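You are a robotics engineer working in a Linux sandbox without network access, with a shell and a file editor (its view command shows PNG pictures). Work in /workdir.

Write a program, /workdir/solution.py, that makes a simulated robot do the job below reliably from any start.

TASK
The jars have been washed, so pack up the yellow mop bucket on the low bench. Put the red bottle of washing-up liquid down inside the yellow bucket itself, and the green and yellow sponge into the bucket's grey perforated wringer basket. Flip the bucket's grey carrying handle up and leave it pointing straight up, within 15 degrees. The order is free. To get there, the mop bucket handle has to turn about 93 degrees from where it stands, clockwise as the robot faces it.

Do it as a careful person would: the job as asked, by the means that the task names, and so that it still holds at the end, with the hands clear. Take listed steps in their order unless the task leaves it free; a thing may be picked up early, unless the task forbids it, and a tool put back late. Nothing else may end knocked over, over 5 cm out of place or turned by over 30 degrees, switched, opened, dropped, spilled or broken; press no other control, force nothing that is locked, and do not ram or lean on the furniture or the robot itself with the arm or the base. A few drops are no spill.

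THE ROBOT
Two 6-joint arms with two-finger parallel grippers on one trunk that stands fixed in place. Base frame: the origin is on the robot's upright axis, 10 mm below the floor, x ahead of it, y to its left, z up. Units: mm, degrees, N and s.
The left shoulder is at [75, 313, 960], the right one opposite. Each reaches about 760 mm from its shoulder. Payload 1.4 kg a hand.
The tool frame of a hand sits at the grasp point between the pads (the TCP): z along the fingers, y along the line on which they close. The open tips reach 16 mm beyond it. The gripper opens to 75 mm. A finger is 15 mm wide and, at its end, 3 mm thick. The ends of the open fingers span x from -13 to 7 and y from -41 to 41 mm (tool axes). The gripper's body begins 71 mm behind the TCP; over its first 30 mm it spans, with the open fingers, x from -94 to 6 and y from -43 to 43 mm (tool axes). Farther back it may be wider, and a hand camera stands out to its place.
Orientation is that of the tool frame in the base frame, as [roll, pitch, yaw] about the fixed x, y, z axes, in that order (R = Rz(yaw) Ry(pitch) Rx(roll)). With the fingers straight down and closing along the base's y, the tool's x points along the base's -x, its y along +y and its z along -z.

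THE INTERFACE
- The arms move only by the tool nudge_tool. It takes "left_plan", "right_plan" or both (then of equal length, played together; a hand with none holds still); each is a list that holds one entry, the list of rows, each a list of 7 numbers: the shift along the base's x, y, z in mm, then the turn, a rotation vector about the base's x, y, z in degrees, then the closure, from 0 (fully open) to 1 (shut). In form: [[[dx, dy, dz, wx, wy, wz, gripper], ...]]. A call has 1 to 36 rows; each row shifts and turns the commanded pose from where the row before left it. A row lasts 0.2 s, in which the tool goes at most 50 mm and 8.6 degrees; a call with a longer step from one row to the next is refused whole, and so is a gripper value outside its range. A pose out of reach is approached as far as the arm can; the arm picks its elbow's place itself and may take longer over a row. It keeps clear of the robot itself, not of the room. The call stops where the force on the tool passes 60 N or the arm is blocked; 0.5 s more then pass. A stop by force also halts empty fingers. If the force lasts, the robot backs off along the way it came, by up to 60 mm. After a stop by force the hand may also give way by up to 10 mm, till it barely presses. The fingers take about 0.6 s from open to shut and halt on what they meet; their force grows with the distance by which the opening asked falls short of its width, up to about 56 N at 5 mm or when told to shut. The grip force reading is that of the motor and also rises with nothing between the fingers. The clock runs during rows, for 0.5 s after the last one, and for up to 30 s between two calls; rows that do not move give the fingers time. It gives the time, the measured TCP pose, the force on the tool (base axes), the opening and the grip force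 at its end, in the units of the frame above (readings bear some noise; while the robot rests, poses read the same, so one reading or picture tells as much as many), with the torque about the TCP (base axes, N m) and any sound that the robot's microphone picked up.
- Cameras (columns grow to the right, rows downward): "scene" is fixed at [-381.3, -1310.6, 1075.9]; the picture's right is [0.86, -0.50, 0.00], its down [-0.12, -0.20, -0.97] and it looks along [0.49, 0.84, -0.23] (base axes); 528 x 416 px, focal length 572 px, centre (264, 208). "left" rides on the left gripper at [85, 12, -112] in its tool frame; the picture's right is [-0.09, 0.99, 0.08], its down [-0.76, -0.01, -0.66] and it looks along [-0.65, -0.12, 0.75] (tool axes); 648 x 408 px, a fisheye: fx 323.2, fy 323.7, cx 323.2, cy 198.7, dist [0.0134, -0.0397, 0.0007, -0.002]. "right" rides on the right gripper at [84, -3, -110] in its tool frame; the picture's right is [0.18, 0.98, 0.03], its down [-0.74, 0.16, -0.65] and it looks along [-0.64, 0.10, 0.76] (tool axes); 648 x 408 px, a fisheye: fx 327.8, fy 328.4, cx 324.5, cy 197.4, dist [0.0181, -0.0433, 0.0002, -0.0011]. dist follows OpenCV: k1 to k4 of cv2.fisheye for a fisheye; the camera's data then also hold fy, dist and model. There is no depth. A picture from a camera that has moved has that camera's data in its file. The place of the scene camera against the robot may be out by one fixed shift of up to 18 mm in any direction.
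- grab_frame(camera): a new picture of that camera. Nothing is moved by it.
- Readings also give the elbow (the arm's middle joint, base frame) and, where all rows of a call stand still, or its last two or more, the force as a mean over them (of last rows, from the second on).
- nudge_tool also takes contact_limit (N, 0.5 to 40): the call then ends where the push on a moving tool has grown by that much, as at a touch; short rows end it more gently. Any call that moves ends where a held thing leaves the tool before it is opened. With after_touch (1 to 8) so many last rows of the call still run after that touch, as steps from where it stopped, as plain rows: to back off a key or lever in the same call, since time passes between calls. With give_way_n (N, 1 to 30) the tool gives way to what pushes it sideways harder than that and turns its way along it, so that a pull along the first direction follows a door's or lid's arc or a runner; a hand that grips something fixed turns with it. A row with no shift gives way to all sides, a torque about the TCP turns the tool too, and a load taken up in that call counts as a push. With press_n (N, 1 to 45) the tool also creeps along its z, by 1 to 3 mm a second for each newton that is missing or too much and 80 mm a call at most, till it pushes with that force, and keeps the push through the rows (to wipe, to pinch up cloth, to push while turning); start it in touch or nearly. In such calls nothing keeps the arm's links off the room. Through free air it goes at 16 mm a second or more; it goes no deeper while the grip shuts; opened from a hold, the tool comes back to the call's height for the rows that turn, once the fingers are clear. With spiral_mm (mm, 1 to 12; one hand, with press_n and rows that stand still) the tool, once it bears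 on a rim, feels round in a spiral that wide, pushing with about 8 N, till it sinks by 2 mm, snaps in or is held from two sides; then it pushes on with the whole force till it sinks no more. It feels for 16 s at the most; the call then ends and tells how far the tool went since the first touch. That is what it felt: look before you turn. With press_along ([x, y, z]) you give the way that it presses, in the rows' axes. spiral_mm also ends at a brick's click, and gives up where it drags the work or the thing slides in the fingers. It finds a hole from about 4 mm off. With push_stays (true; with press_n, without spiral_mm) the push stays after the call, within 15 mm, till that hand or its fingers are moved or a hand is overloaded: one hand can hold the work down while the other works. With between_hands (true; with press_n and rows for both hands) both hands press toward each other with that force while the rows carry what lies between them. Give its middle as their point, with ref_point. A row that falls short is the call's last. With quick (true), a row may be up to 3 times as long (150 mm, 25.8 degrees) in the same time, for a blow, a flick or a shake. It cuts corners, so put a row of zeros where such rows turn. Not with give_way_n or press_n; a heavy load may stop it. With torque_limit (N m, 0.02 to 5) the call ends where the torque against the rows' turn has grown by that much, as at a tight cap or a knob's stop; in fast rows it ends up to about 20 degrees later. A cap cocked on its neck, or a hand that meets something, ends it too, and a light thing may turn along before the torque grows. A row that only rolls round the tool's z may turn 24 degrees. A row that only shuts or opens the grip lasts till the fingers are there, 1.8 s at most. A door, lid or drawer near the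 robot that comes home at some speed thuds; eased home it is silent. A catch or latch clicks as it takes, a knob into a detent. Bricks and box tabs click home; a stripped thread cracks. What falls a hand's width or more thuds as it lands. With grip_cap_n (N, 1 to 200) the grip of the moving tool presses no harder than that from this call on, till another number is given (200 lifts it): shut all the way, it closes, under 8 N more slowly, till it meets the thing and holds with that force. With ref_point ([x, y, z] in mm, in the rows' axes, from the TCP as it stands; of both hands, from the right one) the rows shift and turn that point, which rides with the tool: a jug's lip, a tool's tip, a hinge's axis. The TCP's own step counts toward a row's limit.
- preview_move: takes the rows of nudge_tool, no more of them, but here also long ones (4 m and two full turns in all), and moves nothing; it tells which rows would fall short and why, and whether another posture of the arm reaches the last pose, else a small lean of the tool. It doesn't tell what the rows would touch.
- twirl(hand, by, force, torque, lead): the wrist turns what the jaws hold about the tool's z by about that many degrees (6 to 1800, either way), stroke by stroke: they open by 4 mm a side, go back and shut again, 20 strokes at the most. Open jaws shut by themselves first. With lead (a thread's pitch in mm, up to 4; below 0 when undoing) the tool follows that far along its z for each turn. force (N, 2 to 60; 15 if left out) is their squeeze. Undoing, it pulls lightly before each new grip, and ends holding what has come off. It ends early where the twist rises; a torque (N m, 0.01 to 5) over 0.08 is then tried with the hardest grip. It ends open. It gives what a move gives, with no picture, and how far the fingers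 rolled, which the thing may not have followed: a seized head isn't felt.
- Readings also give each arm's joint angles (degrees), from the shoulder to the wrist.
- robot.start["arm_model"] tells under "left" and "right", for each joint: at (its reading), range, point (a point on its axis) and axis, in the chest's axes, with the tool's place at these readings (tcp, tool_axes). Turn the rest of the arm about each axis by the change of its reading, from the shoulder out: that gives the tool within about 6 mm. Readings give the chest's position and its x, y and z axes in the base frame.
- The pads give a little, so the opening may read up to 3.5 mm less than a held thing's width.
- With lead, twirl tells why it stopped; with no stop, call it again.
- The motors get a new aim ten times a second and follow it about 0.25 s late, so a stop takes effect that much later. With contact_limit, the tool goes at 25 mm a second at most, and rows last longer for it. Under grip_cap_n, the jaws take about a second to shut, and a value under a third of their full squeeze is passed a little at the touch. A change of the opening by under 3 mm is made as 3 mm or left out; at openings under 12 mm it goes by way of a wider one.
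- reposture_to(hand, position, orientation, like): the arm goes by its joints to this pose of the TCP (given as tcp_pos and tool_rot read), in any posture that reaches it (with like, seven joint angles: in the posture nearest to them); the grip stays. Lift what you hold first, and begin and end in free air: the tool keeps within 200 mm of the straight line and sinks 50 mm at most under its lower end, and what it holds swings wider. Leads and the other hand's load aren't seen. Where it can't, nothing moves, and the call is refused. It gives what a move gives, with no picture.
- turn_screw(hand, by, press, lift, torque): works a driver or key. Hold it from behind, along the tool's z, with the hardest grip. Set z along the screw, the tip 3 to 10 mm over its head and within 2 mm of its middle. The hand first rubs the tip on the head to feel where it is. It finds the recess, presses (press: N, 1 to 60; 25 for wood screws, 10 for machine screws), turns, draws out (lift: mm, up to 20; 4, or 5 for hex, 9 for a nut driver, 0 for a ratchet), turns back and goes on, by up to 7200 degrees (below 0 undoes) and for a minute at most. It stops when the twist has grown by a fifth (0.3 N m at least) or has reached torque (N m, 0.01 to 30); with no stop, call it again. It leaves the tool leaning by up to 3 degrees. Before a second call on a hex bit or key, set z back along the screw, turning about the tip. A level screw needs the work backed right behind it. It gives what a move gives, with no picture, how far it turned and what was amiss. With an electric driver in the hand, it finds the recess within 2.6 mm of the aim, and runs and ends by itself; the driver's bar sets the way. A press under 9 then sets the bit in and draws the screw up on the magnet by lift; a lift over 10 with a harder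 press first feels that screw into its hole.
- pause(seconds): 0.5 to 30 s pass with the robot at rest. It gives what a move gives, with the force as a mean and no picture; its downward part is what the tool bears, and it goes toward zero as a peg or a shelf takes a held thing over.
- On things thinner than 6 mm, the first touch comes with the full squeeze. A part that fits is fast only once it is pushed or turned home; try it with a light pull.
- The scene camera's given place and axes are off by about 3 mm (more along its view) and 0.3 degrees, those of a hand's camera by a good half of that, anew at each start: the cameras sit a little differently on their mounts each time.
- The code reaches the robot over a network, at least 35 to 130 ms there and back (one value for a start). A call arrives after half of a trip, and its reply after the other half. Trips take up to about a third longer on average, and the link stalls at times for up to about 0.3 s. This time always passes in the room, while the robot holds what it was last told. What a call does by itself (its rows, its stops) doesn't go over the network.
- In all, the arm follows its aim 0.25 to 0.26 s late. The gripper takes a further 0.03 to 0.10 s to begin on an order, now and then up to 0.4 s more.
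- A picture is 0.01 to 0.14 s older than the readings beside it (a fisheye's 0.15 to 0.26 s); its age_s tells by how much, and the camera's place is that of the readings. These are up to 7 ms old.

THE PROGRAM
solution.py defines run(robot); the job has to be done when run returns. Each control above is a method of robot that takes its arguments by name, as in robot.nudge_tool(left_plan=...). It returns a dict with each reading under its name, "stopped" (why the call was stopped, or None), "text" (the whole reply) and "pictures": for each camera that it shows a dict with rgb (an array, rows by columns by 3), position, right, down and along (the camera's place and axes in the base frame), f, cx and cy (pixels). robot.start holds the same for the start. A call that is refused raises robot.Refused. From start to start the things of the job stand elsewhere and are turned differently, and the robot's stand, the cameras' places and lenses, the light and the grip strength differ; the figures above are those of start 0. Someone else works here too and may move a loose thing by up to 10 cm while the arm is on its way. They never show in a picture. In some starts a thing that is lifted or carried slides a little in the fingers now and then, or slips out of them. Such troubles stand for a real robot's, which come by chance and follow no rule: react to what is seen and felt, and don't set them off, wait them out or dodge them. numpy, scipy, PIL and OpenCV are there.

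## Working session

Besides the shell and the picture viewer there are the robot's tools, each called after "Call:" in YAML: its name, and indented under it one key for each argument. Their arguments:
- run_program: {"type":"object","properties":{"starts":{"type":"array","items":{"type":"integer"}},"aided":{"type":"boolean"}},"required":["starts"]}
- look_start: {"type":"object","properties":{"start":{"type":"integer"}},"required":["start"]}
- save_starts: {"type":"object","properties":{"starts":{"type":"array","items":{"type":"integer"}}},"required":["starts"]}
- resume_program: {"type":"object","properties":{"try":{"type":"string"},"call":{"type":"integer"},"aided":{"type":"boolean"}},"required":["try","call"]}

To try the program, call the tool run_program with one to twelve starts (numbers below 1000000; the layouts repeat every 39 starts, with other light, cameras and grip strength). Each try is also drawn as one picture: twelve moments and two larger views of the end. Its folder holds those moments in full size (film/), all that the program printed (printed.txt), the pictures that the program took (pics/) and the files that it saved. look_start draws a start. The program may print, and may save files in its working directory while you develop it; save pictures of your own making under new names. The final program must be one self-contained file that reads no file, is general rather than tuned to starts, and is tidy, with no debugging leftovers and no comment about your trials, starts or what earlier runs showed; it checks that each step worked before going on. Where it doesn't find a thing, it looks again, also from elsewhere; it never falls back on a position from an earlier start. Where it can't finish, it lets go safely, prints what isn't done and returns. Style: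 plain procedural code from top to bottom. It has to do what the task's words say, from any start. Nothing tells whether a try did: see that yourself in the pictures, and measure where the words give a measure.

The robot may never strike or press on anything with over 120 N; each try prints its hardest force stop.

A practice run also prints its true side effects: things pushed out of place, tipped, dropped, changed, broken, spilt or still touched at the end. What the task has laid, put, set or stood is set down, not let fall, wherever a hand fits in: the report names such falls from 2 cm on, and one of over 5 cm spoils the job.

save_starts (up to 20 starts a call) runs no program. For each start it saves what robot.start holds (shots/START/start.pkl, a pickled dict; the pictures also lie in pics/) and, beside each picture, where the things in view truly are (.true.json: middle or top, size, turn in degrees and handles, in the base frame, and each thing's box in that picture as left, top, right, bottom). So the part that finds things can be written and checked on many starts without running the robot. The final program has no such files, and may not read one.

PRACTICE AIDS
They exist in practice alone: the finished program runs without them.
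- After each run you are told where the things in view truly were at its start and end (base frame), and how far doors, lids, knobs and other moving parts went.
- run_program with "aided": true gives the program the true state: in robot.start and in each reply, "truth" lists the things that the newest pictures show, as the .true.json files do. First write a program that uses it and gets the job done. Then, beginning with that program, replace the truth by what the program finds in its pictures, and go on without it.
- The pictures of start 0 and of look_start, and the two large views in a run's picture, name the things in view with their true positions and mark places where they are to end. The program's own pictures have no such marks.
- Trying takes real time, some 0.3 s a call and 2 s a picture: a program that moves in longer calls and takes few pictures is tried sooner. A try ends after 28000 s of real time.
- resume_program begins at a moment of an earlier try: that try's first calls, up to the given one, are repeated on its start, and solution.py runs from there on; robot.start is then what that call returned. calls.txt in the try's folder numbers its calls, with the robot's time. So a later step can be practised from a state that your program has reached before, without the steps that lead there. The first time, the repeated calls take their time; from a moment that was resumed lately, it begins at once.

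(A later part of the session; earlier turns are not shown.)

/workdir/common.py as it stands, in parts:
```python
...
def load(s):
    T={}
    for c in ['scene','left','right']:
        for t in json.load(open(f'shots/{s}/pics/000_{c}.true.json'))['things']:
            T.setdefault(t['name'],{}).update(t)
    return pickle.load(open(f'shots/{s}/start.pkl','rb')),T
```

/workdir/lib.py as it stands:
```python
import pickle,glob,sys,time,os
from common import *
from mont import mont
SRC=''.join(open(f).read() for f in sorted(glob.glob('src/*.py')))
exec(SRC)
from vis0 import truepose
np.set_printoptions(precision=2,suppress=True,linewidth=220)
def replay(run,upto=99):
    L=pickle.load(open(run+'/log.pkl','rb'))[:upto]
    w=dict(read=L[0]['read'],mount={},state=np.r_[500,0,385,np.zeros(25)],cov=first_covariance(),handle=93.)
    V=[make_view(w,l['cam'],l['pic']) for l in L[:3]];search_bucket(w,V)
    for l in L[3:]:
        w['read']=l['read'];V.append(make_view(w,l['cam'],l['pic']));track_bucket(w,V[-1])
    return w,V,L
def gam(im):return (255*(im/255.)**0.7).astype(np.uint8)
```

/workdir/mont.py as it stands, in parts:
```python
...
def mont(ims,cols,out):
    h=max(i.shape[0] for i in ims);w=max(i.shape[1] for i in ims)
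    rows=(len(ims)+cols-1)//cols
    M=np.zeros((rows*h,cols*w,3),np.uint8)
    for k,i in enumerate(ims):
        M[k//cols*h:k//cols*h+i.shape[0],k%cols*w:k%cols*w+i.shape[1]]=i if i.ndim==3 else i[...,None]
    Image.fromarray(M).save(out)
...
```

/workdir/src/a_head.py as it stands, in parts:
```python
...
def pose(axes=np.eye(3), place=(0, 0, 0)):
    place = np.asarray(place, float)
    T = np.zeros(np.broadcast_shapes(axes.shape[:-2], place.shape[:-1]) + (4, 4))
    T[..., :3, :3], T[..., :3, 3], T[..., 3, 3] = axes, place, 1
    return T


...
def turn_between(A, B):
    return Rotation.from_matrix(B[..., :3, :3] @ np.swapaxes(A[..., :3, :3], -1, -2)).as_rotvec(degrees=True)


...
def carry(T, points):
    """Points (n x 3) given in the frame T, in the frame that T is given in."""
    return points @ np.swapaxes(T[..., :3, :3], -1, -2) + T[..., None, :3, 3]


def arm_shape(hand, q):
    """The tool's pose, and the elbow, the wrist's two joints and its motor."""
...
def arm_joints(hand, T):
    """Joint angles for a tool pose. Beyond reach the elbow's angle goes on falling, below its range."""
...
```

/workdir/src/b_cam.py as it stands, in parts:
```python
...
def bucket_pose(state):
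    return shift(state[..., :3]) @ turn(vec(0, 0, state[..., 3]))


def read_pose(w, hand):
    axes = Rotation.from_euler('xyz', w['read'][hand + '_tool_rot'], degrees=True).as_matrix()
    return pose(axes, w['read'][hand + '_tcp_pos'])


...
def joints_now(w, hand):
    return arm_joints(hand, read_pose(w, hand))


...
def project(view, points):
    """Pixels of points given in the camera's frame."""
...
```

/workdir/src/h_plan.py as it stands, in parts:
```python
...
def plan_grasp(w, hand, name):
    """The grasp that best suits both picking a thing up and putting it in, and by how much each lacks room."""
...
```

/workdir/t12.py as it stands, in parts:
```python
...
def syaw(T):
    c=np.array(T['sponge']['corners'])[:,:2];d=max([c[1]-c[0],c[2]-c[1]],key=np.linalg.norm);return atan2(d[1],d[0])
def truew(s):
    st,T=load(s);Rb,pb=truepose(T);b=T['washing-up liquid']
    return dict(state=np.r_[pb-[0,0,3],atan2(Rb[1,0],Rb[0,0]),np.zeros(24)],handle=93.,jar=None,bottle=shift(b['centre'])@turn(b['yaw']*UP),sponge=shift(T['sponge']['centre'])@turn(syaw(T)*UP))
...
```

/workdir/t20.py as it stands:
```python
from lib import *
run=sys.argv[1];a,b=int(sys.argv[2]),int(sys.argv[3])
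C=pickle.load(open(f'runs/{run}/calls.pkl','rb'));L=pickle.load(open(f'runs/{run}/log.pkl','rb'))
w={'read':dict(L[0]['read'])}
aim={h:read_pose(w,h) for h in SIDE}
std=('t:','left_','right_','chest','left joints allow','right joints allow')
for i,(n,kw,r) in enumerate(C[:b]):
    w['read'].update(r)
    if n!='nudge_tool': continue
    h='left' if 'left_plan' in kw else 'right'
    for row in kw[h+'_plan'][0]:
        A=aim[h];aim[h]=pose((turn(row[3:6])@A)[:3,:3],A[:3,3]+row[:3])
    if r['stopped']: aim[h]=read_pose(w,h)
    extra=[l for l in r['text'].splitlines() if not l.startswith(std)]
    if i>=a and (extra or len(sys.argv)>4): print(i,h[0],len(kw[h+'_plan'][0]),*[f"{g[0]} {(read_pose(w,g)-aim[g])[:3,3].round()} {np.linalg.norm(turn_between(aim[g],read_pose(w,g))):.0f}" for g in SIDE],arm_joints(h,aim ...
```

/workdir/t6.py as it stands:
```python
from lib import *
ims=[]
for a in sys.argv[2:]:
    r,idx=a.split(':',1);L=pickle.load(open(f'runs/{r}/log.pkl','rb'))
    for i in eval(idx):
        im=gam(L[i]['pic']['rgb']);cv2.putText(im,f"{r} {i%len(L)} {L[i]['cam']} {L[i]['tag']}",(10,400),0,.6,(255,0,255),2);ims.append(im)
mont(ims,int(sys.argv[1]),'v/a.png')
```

Call:
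run_program:
  starts: [0]
  aided: true

```text
start 0: the program ran to its end; ended at 9 s after 11 calls; force stops 0; side effects: none; picture: runs/013_start0/film.png
truly, at the start (base frame, mm): washing-up liquid middle [571.0, 323.0, 505.0], turned 63.0 degrees; sponge middle [573.0, -179.0, 409.0]; mop bucket top [573.0, 71.0, 550.0], turned 164.0 degrees; mop bucket handle middle [661.0, 142.0, 634.0], turned to 93.0 degrees (shut 93.0, open -93.0)
truly, at the end (base frame, mm): washing-up liquid middle [571.0, 323.0, 505.0], turned 63.0 degrees; sponge middle [573.0, -179.0, 409.0]; mop bucket top [573.0, 71.0, 550.0], turned 164.0 degrees; mop bucket handle middle [661.0, 142.0, 634.0], turned to 93.0 degrees (shut 93.0, open -93.0)
truly, parts that move: mop bucket handle turns from 93 (shut) to -93 (open) degrees: 93 at the start, 93 to 93 on the way, 93 at the end
{'stopped': None, 'text': 'every row is in reach', 'every row is in reach': '', 'truth': [{'name': 'washing-up liquid', 'centre': [571.0, 323.0, 505.0], 'size': [78.0, 50.0, 225.0], 'yaw': 63.0, 'tilt': 0, 'foot_top_z': [393.0, 618.0]}, {'name': 'sponge', 'centre': [573.0, -179.0, 409.0], 'corners': [[608.0, -137.0, 422.0], [548.0, -131.0, 396.0], [539.0, -220.0, 396.0], [598.0, -226.0, 396.0]], 'top_z': 424.0}, {'name': 'mop bucket', 'top': [573.0, 71.0, 550.0], 'size': [91.0, 91.0], 'yaw': 164.0}, {'name': 'mop bucket handle', 'centre': [661.0, 142.0, 634.0], 'handles': [[675.0, 190.0, 631.0]], 'moves': 'turns', 'axis': [-0.96, 0.28, 0.0], 'pivot': [635.0, 53.0, 639.0], 'now': 93.0, 'shut_open': [93.0, -93.0]}], 'pictures': {}}
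far 1.2 [340.2, 491.3, 1013.0] [179.3, 0.1, 179.9] 38.1 None ['left hand out of reach, approached as far as the arm can: row 3 (row 3: joint 4 at its end (1 is at the shoulder); short by 16.0 mm and 0.0 degrees)'] []
{'stopped': None, 't': 1.2, 'truth': [{'name': 'washing-up liquid', 'centre': [571.0, 323.0, 505.0], 'size': [78.0, 50.0, 225.0], 'yaw': 63.0, 'tilt': 0, 'foot_top_z': [393.0, 618.0]}, {'name': 'sponge', 'centre': [573.0, -179.0, 409.0], 'corners': [[608.0, -137.0, 422.0], [548.0, -131.0, 396.0], [539.0, -220.0, 396.0], [598.0, -226.0, 396.0]], 'top_z': 424.0}, {'name': 'mop bucket', 'top': [573.0, 71.0, 550.0], 'size': [91.0, 91.0], 'yaw': 164.0}, {'name': 'mop bucket handle', 'centre': [661.0, 142.0, 634.0], 'handles': [[675.0, 190.0, 631.0]], 'moves': 'turns', 'axis': [-0.96, 0.28, 0.0], 'pivot': [635.0, 53.0, 639.0], 'now': 93.0, 'shut_open': [93.0, -93.0]}]}
every row is in reach
still 2.2 [340.4, 491.5, 1012.7] [179.3, 0.0, 179.9] 38.1 None [] []
back 3.2 [303.4, 489.3, 1011.2] [179.5, -0.3, -179.9] 38.1 None [] []
rep 4.0 [303.0, 488.4, 1010.6] [179.7, -0.5, -179.9] 38.1 None [] []
rep 4.7 [303.1, 488.3, 1010.6] [179.7, -0.5, -179.9] 38.1 None [] []
rep 5.5 [303.1, 488.3, 1010.6] [179.7, -0.5, -179.9] 38.1 None [] []
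far 6.5 [343.7, 489.8, 1009.5] [179.6, -0.4, 180.0] 38.1 None ['left hand out of reach, approached as far as the arm can: row 2 (row 2: joint 4 at its end (1 is at the shoulder); short by 37.0 mm and 0.0 degrees)'] []
rep 7.2 [343.3, 490.1, 1009.4] [179.6, -0.3, 180.0] 38.1 None [] []
back 8.8 [246.7, 489.1, 1006.7] [179.7, -0.6, -179.9] 38.1 None [] []
```

View /workdir/v/a.png

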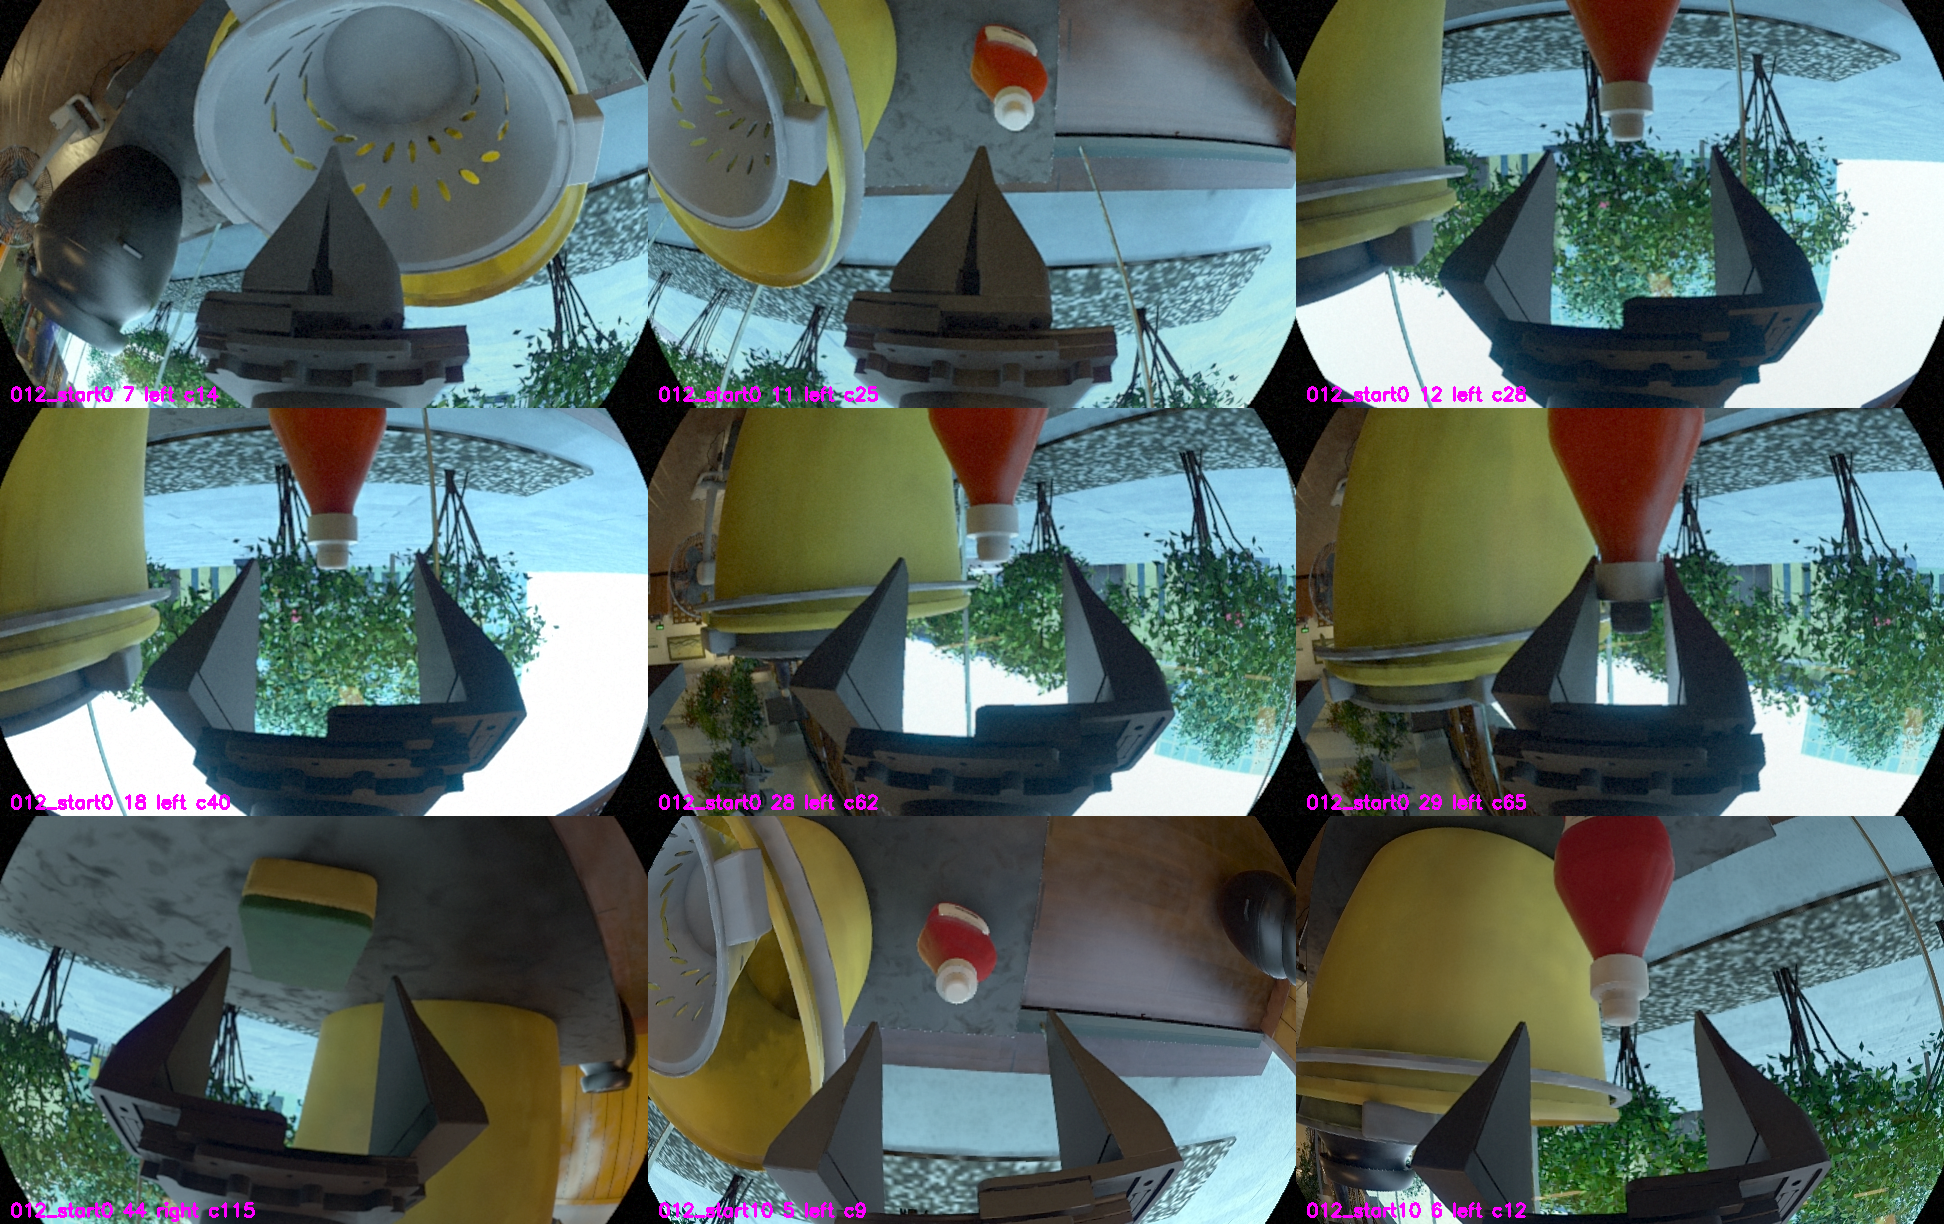

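```bash
cd /workdir && export OMP_NUM_THREADS=1 OPENBLAS_NUM_THREADS=1; sed -i "s/arm_joints(h,aim\[h\]).round(),/arm_joints(h,aim[h]).round(1),(joints_now(w,h)-arm_joints(h,aim[h])).round(1),r[h+'_wrist_force'],/; s/\[:400\]/[:150]/" t20.py; python t20.py 012_start0 101 108 1;python t20.py 012_start0 219 222 1; python - <<'E'
import pickle,numpy as np
S=pickle.load(open('/workdir/shots/0/start.pkl','rb'))
m=S['arm_model']['right']
print([ (j['at'],j['range']) for j in m['joints']] if 'joints' in m else m.keys())
C=pickle.load(open('/workdir/runs/012_start0/calls.pkl','rb'))
for i in (102,104,105,106,109): print([(t['centre'],t['top_z']) for t in C[i][2]['truth'] if t['name']=='sponge'])
import json,glob
print({t['name'] for f in glob.glob('/workdir/shots/*/pics/*.true.json') for t in json.load(open(f))['things']})
E
python t6.py 3 '012_start0:[3,4,41]' '012_start10:[3,4,25]'
```

```text
101 r 7 l [ 0. -0. -2.] 0 r [-8. -3. -9.] 2 [10.8 87.4 64.4 -0.5 88.2  0. ] [-0.3  1.2 -0.5  0.9 -0.3  0.2] [5.1, -0.1, -4.7] 0.0 43.1 
103 r 11 l [ 0. -0. -2.] 0 r [4. 3. 6.] 1 [ 10.3 113.8  31.2   8.4  88.4  -0.4] [ 0.1 -1.3  1.4 -0.8 -0.2  0.3] [-9.2, -0.6, 8.1] 0.0 43.2 
104 r 5 l [ 0. -0. -2.] 0 r [16.  5. 16.] 2 [ 10.3 118.   28.6   5.7  88.5  -0.4] [ 0.1 -2.1  0.5 -0.3 -0.3  0.1] [-1.7, -0.2, 5.7] 0.0 43.1 
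105 r 20 l [ 0. -0. -2.] 0 r [7. 1. 2.] 1 [ 10.4 101.8  69.6 -19.5  88.5  -0.3] [-0.1  0.1 -0.7 -0.5 -0.2  0.1] [3.6, 0.7, 0.5] 0.0 42.9 
106 r 7 l [ 0. -0. -2.] 0 r [-5. -1. -5.] 0 [ 10.4  97.3  71.4 -16.1  88.5  -0.3] [-0.1  0.8 -0.1 -0.2 -0.2  0. ] [4.6, 0.9, -8.5] 0.0 43.3 
107 r 10 l [ 0. -0. -2.] 0 r [-4.  0. -5.] 0 [ 10.2  77.6  91.3 -15.8  88.6  -0.5] [-0.   0.7  0.5 -1.1 -0.4  0.1] [2.5, 0.8, -3.0] 0.0 43.3 
219 r 28 l [ 3.  2. -1.] 0 r [12.  1. 22.] 2 [  6.5 118.   16.6  -9.9  87.6 -98.4] [ 0.  -3.3  2.9 -1.7  0.2  0.5] [0.2, -0.6, 0.6] 37.5 8.9 
221 r 3 l [ 3.  2. -1.] 0 r [14.  1. 25.] 2 [  9.4 118.   16.6 -10.2  86.1 -98.8] [ 0.  -3.   1.8 -1.   0.5  0.3] [-3.2, -1.0, 8.2] 37.5 9.1 
dict_keys(['at', 'range', 'point', 'axis', 'slides', 'tcp', 'tool_axes'])
[([573.0, -179.0, 409.0], 424.0)]
[([576.0, -178.0, 409.0], 424.0)]
[([533.0, -202.0, 410.0], 428.0)]
[([525.0, -207.0, 409.0], 424.0)]
[([525.0, -207.0, 409.0], 424.0)]
{'sponge', 'mop bucket', 'mop bucket handle', 'washing-up liquid', 'jar lid'}
```

View /workdir/v/a.png

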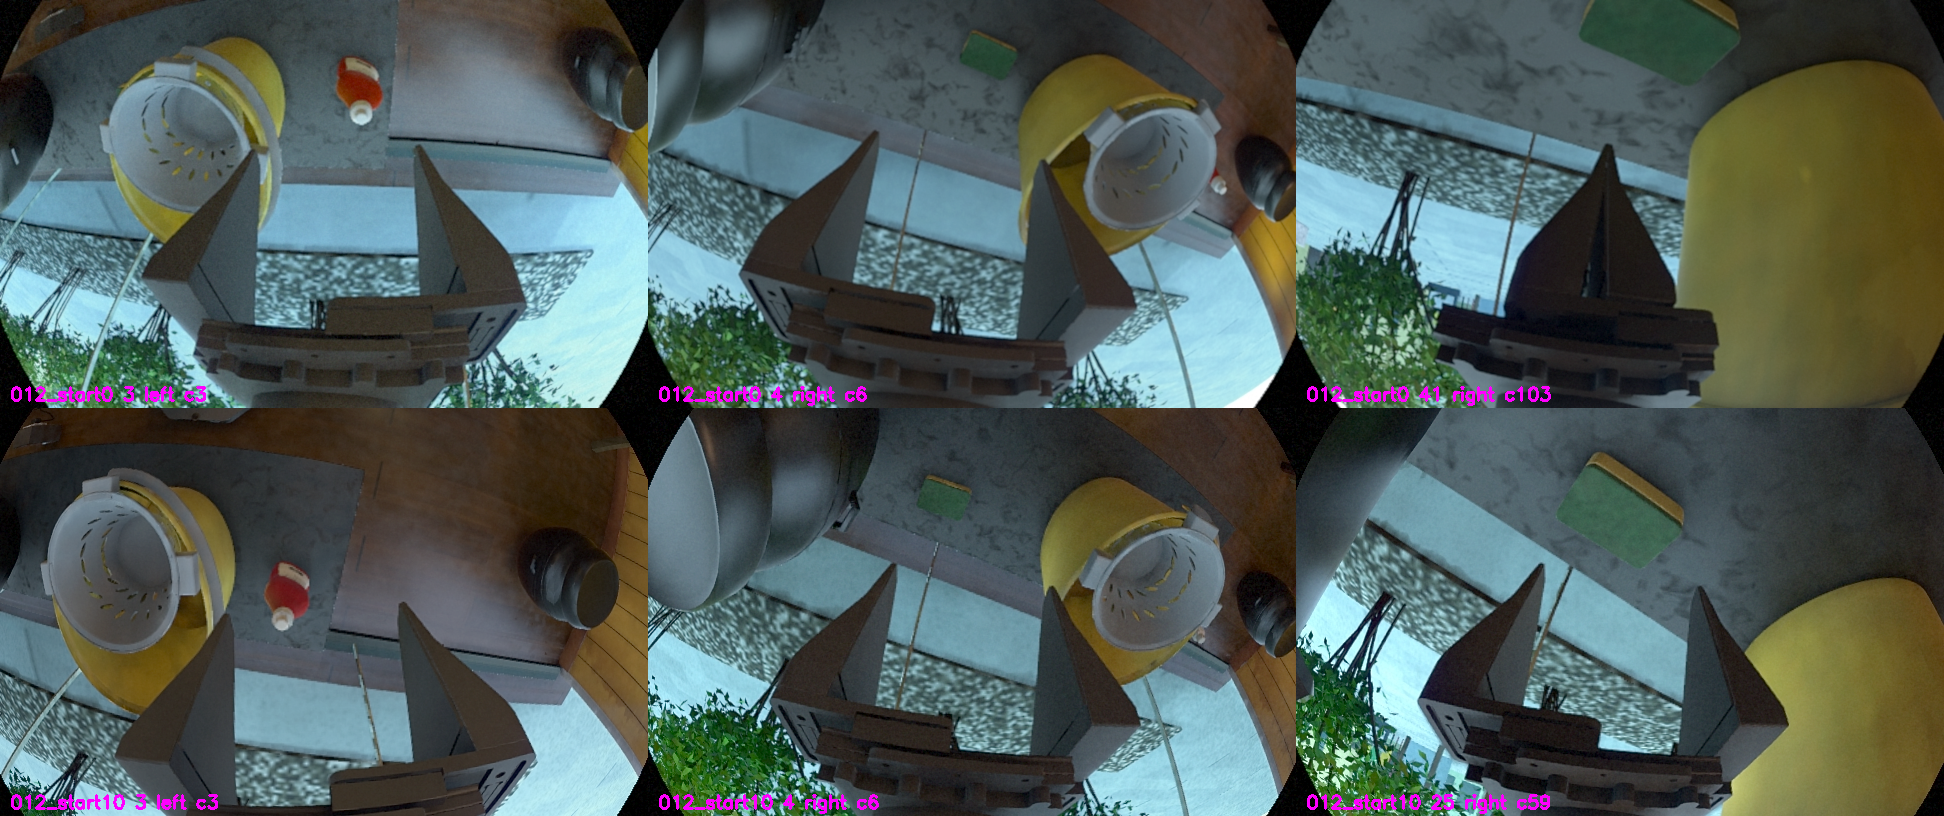

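```bash
cd /workdir && export OMP_NUM_THREADS=1 OPENBLAS_NUM_THREADS=1; cat src/a_head.py > solution.py; cat >> solution.py <<'E'

def run(robot):
    np.set_printoptions(precision=1,suppress=True,linewidth=200)
    print(robot.start['arm_model']['left']['range'])
    w={'read':dict(robot.start)}
    h='left';aim=read_pose(w,h);q0=arm_joints(h,aim)
    def go(q,n):
        nonlocal aim,q0
        P=np.array([aim,*arm_shape(h,np.linspace(q0,q,n+1)[1:])[0]]);aim=P[-1];q0=np.array(q,float)
        rows=np.c_[np.diff(P[:,:3,3],axis=0),turn_between(P[:-1],P[1:]),[0]*n]
        r=robot.nudge_tool(left_plan=[rows.tolist()]);w['read'].update(r)
        return (joints_now(w,h)-q0)[1:4],[l[50:] for l in r['text'].splitlines() if 'reach' in l or 'lean' in l]
    go([70,20,95,40,90,0],36)
    go([70,100,30,0,90,0],36)
    o=[]
    for s,e in ((110,30),(114,30),(116,30),(118,30),(119.5,30),(119.5,20),(119.5,16),(119.5,14.5)):
        o.append(f'{s} {e} {go([70,s,e,0,90,0],4)}'.replace('array','').replace(', []',''))
    print(*o,sep='; ')
E
```

```text
(no output)
```

Call:
run_program:
  starts: [0,10]
  aided: true

```text
start 0: the program crashed; ended at 0 s after 0 calls; force stops 0; side effects: none; picture: runs/014_start0/film.png
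truly, at the start (base frame, mm): washing-up liquid middle [571.0, 323.0, 505.0], turned 63.0 degrees; sponge middle [573.0, -179.0, 409.0]; mop bucket top [573.0, 71.0, 550.0], turned 164.0 degrees; mop bucket handle middle [661.0, 142.0, 634.0], turned to 93.0 degrees (shut 93.0, open -93.0)
truly, at the end (base frame, mm): washing-up liquid middle [571.0, 323.0, 505.0], turned 63.0 degrees; sponge middle [573.0, -179.0, 409.0]; mop bucket top [573.0, 71.0, 550.0], turned 164.0 degrees; mop bucket handle middle [661.0, 142.0, 634.0], turned to 93.0 degrees (shut 93.0, open -93.0)
truly, parts that move: mop bucket handle turns from 93 (shut) to -93 (open) degrees: 93 at the start, 93 to 93 on the way, 93 at the end
[[-148.0, 173.0], [-88.0, 118.0], [0.0, 0.0], [2.0, 175.0], [-88.0, 88.0], [2.0, 178.0], [-118.0, 118.0]]
Traceback (most recent call last):
  File "solution.py", line 128, in run
    h='left';aim=read_pose(w,h);q0=arm_joints(h,aim)
                 ^^^^^^^^^
NameError: name 'read_pose' is not defined

start 10: the program crashed; ended at 0 s after 0 calls; force stops 0; side effects: none; picture: runs/014_start10/film.png
truly, at the start (base frame, mm): washing-up liquid middle [534.0, 383.0, 496.0], turned 71.0 degrees; mop bucket top [640.0, 171.0, 388.0], turned -169.0 degrees; sponge middle [612.0, -180.0, 400.0]; mop bucket top [487.0, 141.0, 541.0], turned -169.0 degrees; mop bucket handle middle [533.0, 245.0, 625.0], turned to 93.0 degrees (shut 93.0, open -93.0)
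truly, at the end (base frame, mm): washing-up liquid middle [534.0, 383.0, 496.0], turned 71.0 degrees; mop bucket top [640.0, 171.0, 388.0], turned -169.0 degrees; sponge middle [612.0, -180.0, 400.0]; mop bucket top [487.0, 141.0, 541.0], turned -169.0 degrees; mop bucket handle middle [533.0, 245.0, 625.0], turned to 93.0 degrees (shut 93.0, open -93.0)
truly, parts that move: mop bucket handle turns from 93 (shut) to -93 (open) degrees: 93 at the start, 93 to 93 on the way, 93 at the end
[[-148.0, 173.0], [-88.0, 118.0], [0.0, 0.0], [2.0, 175.0], [-88.0, 88.0], [2.0, 178.0], [-118.0, 118.0]]
Traceback (most recent call last):
  File "solution.py", line 128, in run
    h='left';aim=read_pose(w,h);q0=arm_joints(h,aim)
                 ^^^^^^^^^
NameError: name 'read_pose' is not defined
```

```bash
cd /workdir && (cat src/a_head.py src/b_cam.py; sed -n '/^def run/,$p' solution.py | sed 's/119.5/117.9/g; s/(118,30),//; s/(110,30),//; /arm_model/d') > s2.py; mv s2.py solution.py
```

```text
(no output)
```

Call:
run_program:
  starts: [0,10,11]
  aided: true

```text
start 0: the program ran to its end; ended at 24 s after 8 calls; force stops 0; side effects: none; picture: runs/015_start0/film.png
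truly, at the start (base frame, mm): washing-up liquid middle [571.0, 323.0, 505.0], turned 63.0 degrees; sponge middle [573.0, -179.0, 409.0]; mop bucket top [573.0, 71.0, 550.0], turned 164.0 degrees; mop bucket handle middle [661.0, 142.0, 634.0], turned to 93.0 degrees (shut 93.0, open -93.0)
truly, at the end (base frame, mm): washing-up liquid middle [571.0, 323.0, 505.0], turned 63.0 degrees; sponge middle [573.0, -179.0, 409.0]; mop bucket top [573.0, 71.0, 550.0], turned 164.0 degrees; mop bucket handle middle [661.0, 142.0, 634.0], turned to 93.0 degrees (shut 93.0, open -93.0); jar lid middle [552.0, 1148.0, 357.0], turned -56.0 degrees
truly, parts that move: mop bucket handle turns from 93 (shut) to -93 (open) degrees: 93 at the start, 93 to 93 on the way, 93 at the end
114 30 (([-0.4, -0.6,  0.4])); 116 30 (([-0.4,  0. , -0.2])); 117.9 30 (([-0.9,  0.9, -0.4])); 117.9 20 (([ 0. , -1.1,  0.9])); 117.9 16 (([-1.2,  1.4, -1. ])); 117.9 14.5 (([-1.5,  1.5, -0.4]))

start 10: the program ran to its end; ended at 24 s after 8 calls; force stops 0; side effects: none; picture: runs/015_start10/film.png
truly, at the start (base frame, mm): washing-up liquid middle [534.0, 383.0, 496.0], turned 71.0 degrees; mop bucket top [640.0, 171.0, 388.0], turned -169.0 degrees; sponge middle [612.0, -180.0, 400.0]; mop bucket top [487.0, 141.0, 541.0], turned -169.0 degrees; mop bucket handle middle [533.0, 245.0, 625.0], turned to 93.0 degrees (shut 93.0, open -93.0)
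truly, at the end (base frame, mm): washing-up liquid middle [534.0, 383.0, 496.0], turned 71.0 degrees; mop bucket top [640.0, 171.0, 388.0], turned -169.0 degrees; sponge middle [612.0, -180.0, 400.0]; mop bucket top [487.0, 141.0, 541.0], turned -169.0 degrees; mop bucket handle middle [533.0, 245.0, 625.0], turned to 93.0 degrees (shut 93.0, open -93.0); jar lid middle [366.0, 1229.0, 348.0], turned -51.0 degrees
truly, parts that move: mop bucket handle turns from 93 (shut) to -93 (open) degrees: 93 at the start, 93 to 93 on the way, 93 at the end
114 30 (([-1.5,  1.7, -0.5])); 116 30 (([-1.4,  1.2, -0.6])); 117.9 30 (([-1.1,  0.9, -0.7])); 117.9 20 (([-0.3,  0.6,  0.6])); 117.9 16 (([-0.4,  2.1, -0.9])); 117.9 14.5 (([-1.2,  4.4, -1.6]))

start 11: the program ran to its end; ended at 25 s after 8 calls; force stops 0; side effects: none; picture: runs/015_start11/film.png
truly, at the start (base frame, mm): washing-up liquid middle [46.0, 557.0, 487.0], turned -70.0 degrees; sponge middle [585.0, 127.0, 390.0]; mop bucket top [334.0, 334.0, 531.0], turned -123.0 degrees; mop bucket handle middle [291.0, 438.0, 615.0], turned to 93.0 degrees (shut 93.0, open -93.0)
truly, at the end (base frame, mm): washing-up liquid middle [46.0, 557.0, 487.0], turned -70.0 degrees; sponge middle [585.0, 127.0, 390.0]; mop bucket top [334.0, 334.0, 531.0], turned -123.0 degrees; mop bucket handle middle [291.0, 438.0, 615.0], turned to 93.0 degrees (shut 93.0, open -93.0)
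truly, parts that move: mop bucket handle turns from 93 (shut) to -93 (open) degrees: 93 at the start, 93 to 93 on the way, 93 at the end
114 30 (([-0.2, -1. ,  0.5])); 116 30 (([-0.8,  1.1, -0.6])); 117.9 30 (([-1.3,  1. , -0.7])); 117.9 20 (([-1.2,  2.9, -1.8])); 117.9 16 (([-1.1,  2.2, -0.8])); 117.9 14.5 (([-0.8,  2.1, -0.4]))
```

Call:
save_starts:
  starts: [1001,1002,1003,1004,1005,1006,1007,1008,1009,1010,1011,1012,1013,1014,1015,1016,1017,1018,1019,1020]

```text
shots/1001: start.pkl, pics/000_scene.true.json, pics/000_right.true.json, pics/000_left.true.json
shots/1002: start.pkl, pics/000_scene.true.json, pics/000_right.true.json, pics/000_left.true.json
shots/1003: start.pkl, pics/000_scene.true.json, pics/000_right.true.json, pics/000_left.true.json
shots/1004: start.pkl, pics/000_scene.true.json, pics/000_right.true.json, pics/000_left.true.json
shots/1005: start.pkl, pics/000_scene.true.json, pics/000_right.true.json, pics/000_left.true.json
shots/1006: start.pkl, pics/000_scene.true.json, pics/000_right.true.json, pics/000_left.true.json
shots/1007: start.pkl, pics/000_scene.true.json, pics/000_right.true.json, pics/000_left.true.json
shots/1008: start.pkl, pics/000_scene.true.json, pics/000_right.true.json, pics/000_left.true.json
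shots/1009: start.pkl, pics/000_scene.true.json, pics/000_right.true.json, pics/000_left.true.json
shots/1010: start.pkl, pics/000_scene.true.json, pics/000_right.true.json, pics/000_left.true.json
shots/1011: start.pkl, pics/000_scene.true.json, pics/000_right.true.json, pics/000_left.true.json
shots/1012: start.pkl, pics/000_scene.true.json, pics/000_right.true.json, pics/000_left.true.json
shots/1013: start.pkl, pics/000_scene.true.json, pics/000_right.true.json, pics/000_left.true.json
shots/1014: start.pkl, pics/000_scene.true.json, pics/000_right.true.json, pics/000_left.true.json
shots/1015: start.pkl, pics/000_scene.true.json, pics/000_right.true.json, pics/000_left.true.json
shots/1016: start.pkl, pics/000_scene.true.json, pics/000_right.true.json, pics/000_left.true.json
shots/1017: start.pkl, pics/000_scene.true.json, pics/000_right.true.json, pics/000_left.true.json
shots/1018: start.pkl, pics/000_scene.true.json, pics/000_right.true.json, pics/000_left.true.json
shots/1019: start.pkl, pics/000_scene.true.json, pics/000_right.true.json, pics/000_left.true.json
shots/1020: start.pkl, pics/000_scene.true.json, pics/000_right.true.json, pics/000_left.true.json
```

```bash
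cd /workdir && ls shots | tr '\n' ' '; cat common.py; cat t12.py | head -30
```

```text
0 1 10 1001 1002 1003 1004 1005 1006 1007 1008 1009 1010 1011 1012 1013 1014 1015 1016 1017 1018 1019 1020 11 12 13 14 15 16 17 18 19 2 20 21 22 23 24 25 26 27 28 29 3 30 31 32 33 34 35 36 37 38 39 4 5 6 7 8 9 import json,pickle,numpy as np
def load(s):
    T={}
    for c in ['scene','left','right']:
        for t in json.load(open(f'shots/{s}/pics/000_{c}.true.json'))['things']:
            T.setdefault(t['name'],{}).update(t)
    return pickle.load(open(f'shots/{s}/start.pkl','rb')),T
from lib import *
from multiprocessing import Pool
np.set_printoptions(precision=0)
def syaw(T):
    c=np.array(T['sponge']['corners'])[:,:2];d=max([c[1]-c[0],c[2]-c[1]],key=np.linalg.norm);return atan2(d[1],d[0])
def truew(s):
    st,T=load(s);Rb,pb=truepose(T);b=T['washing-up liquid']
    return dict(state=np.r_[pb-[0,0,3],atan2(Rb[1,0],Rb[0,0]),np.zeros(24)],handle=93.,jar=None,bottle=shift(b['centre'])@turn(b['yaw']*UP),sponge=shift(T['sponge']['centre'])@turn(syaw(T)*UP))
def one(s):
    w=truew(s);o=f"{s} y{w['state'][3]:.0f}"
    for n,h in [(('bottle','left'),('sponge','right' if s!=11 else 'left'))[int(sys.argv[1])]]:
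        t=time.time();c,T,f,l=plan_grasp(w,h,n)
        o+=f" | {n[0]} c{c:.0f} f{f:.0f} room{l:.0f} {np.round(w['p'][:-2]).astype(int)}"+(f" gap,centre {np.array(w['dbg'])}" if n=='sponge' else '')
    return o+f' {time.time()-t:.0f}s'
if __name__=='__main__':
    for o in Pool(2).map(one,range(39)):print(o)
```

```bash
cd /workdir && export OMP_NUM_THREADS=1 OPENBLAS_NUM_THREADS=1; cat > t21.py <<'E'
from t12 import *
ims=[]
for s in range(1001,1021):
    try: a,b=truew(s),truew(s%39)
    except Exception as e: print(s,e);continue
    st,T=load(s)
    print(s,s%39,'B',a['state'][:4]-b['state'][:4],'bo',(a['bottle']-b['bottle'])[:3,3],'sp',(a['sponge']-b['sponge'])[:3,3],round((syaw(T)-syaw(load(s%39)[1])+90)%180-90),T['sponge']['top_z']-T['sponge']['centre'][2],T['mop bucket handle']['now'])
    p=st['pictures']['scene'];G=pose(np.column_stack([p['right'],p['down'],p['along']]),p['position'])
    u,v=project(p,carry(inv(G),a['sponge'][None,:3,3]))[0].astype(int)
    ims.append(cv2.resize(gam(np.pad(p['rgb'],((30,30),(30,30),(0,0)))[v+10:v+50,u:u+60]),None,fx=3,fy=3))
mont(ims,7,'v/a.png')
E
python t21.py
```

```text
1001 26 B [ 0.  0.  0. -0.] bo [0. 0. 0.] sp [0. 1. 0.] 0 16.0 93.0
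1002 27 B [0. 0. 0. 0.] bo [0. 0. 0.] sp [0. 0. 0.] 0 15.0 93.0
1003 28 B [0. 0. 0. 0.] bo [0. 0. 0.] sp [0. 0. 0.] 0 15.0 93.0
1004 29 B [0. 0. 0. 0.] bo [0. 0. 0.] sp [0. 0. 0.] 0 15.0 93.0
1005 30 B [0. 0. 0. 0.] bo [-1.  0.  0.] sp [0. 0. 0.] 0 15.0 93.0
1006 31 B [0. 0. 0. 0.] bo [0. 0. 0.] sp [0. 0. 0.] 0 16.0 93.0
1007 32 B [0. 0. 0. 0.] bo [0. 0. 0.] sp [0. 0. 0.] 0 16.0 93.0
1008 33 B [0. 0. 0. 0.] bo [0. 0. 0.] sp [0. 0. 0.] 0 16.0 93.0
1009 34 B [0. 0. 0. 0.] bo [0. 0. 0.] sp [0. 0. 0.] 0 16.0 93.0
1010 35 B [0. 0. 0. 0.] bo [0. 0. 0.] sp [0. 0. 0.] 0 16.0 93.0
1011 36 B [0. 0. 0. 0.] bo [0. 0. 0.] sp [0. 0. 0.] 0 15.0 93.0
1012 37 B [0. 0. 0. 0.] bo [0. 0. 0.] sp [0. 0. 0.] 0 16.0 93.0
1013 38 B [0. 0. 0. 0.] bo [0. 0. 0.] sp [0. 0. 0.] 0 16.0 93.0
1014 0 B [0. 0. 0. 0.] bo [0. 0. 0.] sp [0. 0. 0.] 0 15.0 93.0
1015 1 B [0. 0. 0. 0.] bo [0. 0. 0.] sp [0. 0. 0.] 0 16.0 93.0
1016 2 B [0. 0. 0. 0.] bo [0. 0. 0.] sp [0. 0. 0.] 0 15.0 93.0
1017 3 B [0. 0. 0. 0.] bo [0. 0. 0.] sp [0. 0. 0.] 0 15.0 93.0
1018 4 B [0. 0. 0. 0.] bo [0. 0. 0.] sp [0. 0. 0.] 0 15.0 93.0
1019 5 B [0. 0. 0. 0.] bo [0. 0. 0.] sp [0. 0. 0.] 0 16.0 93.0
1020 6 B [0. 0. 0. 0.] bo [0. 0. 0.] sp [0. 0. 0.] 0 15.0 93.0
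```

View /workdir/v/a.png

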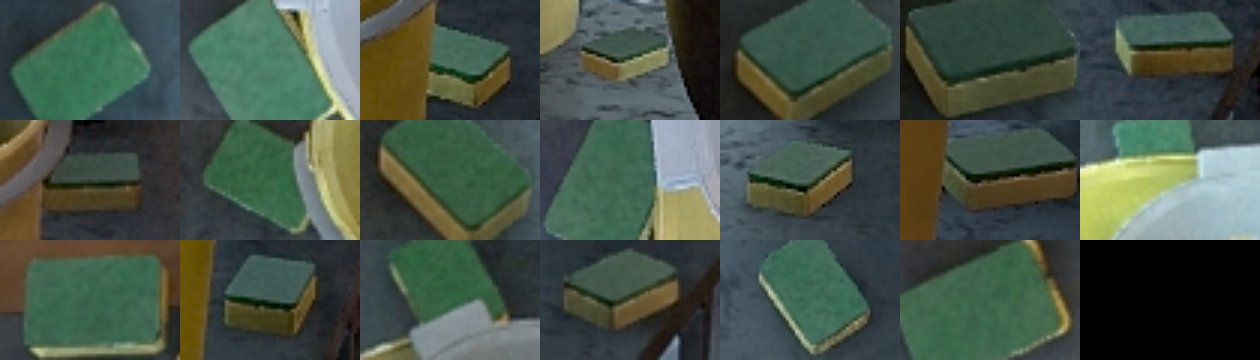

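```bash
cd /workdir && export OMP_NUM_THREADS=1 OPENBLAS_NUM_THREADS=1; cat > t22.py <<'E'
from t12 import *
PLACES['bottle']=(bottle_places,[-140,-85,-130,-.3,-.3],[-55,85,130,.3,.3])
GRASPS['bottle']=(bottle_grasps,[-110,-25],[110,62])
def one(s):
    w=truew(s);o=f"{s} {w['state'][:4]}"
    B=bucket_pose(w['state']);s0=w['state'].copy()
    for d in (0,40,70,100,130):
        w['state']=s0+np.r_[d*B[:3,0],np.zeros(25)]
        T,f1,f2=plan_grasp(w,'left','bottle')
        o+=f" | {d}: {f2:.0f} {np.round(w['p'][:5]).astype(int)}"
        if f2<.5:break
    return o
if __name__=='__main__':
    for o in Pool(2).map(one,[0,1,14,17,29,30,4,5,12]):print(o)
E
python t22.py
```

```text
0 [635.  53. 390. 164.] | 0: 17 [ 12  62 -55  -5   6] | 40: 17 [-18  62 -56  12   3] | 70: 16 [-19  62 -55  -2   8] | 100: 2 [ -45   43 -117  -16    9] | 130: 0 [ -37   31 -108  -19   11]
1 [ 573.   31.  374. -178.] | 0: 18 [-24  55 -71  20  -4] | 40: 13 [  16   49 -119  -16   16] | 70: 0 [ -41   38 -115  -16   27]
14 [ 547.   38.  386. -175.] | 0: 13 [   4   48 -117  -11   16] | 40: 0 [ -48   39 -116   -8   28]
17 [ 578.  132.  385. -172.] | 0: 9 [  28   46 -114  -19   17] | 40: 0 [ -58   36 -113   -2   23]
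29 [ 549.  -20.  383. -160.] | 0: 8 [ -4  48 -90 -20 -36] | 40: 4 [-27  36 -93 -26 -37] | 70: 0 [ -2  31 -98 -23 -38]
30 [ 569.  -23.  372. -151.] | 0: 8 [ -5  48 -89 -20 -28] | 40: 5 [-40  37 -92 -26 -27] | 70: 2 [ 11  33 -96 -24 -28] | 100: 0 [  -5   30 -100  -20  -29]
4 [527.  45. 376. 170.] | 0: 3 [  25   44 -116  -24   14] | 40: 0 [  26   30 -106  -26   22]
5 [ 572.  250.  377. -178.] | 0: 0 [ -50   39 -114  -15    8]
12 [543.  94. 380. 179.] | 0: 1 [  30   41 -116  -17   16] | 40: 0 [  22   26 -105  -24   24]
```

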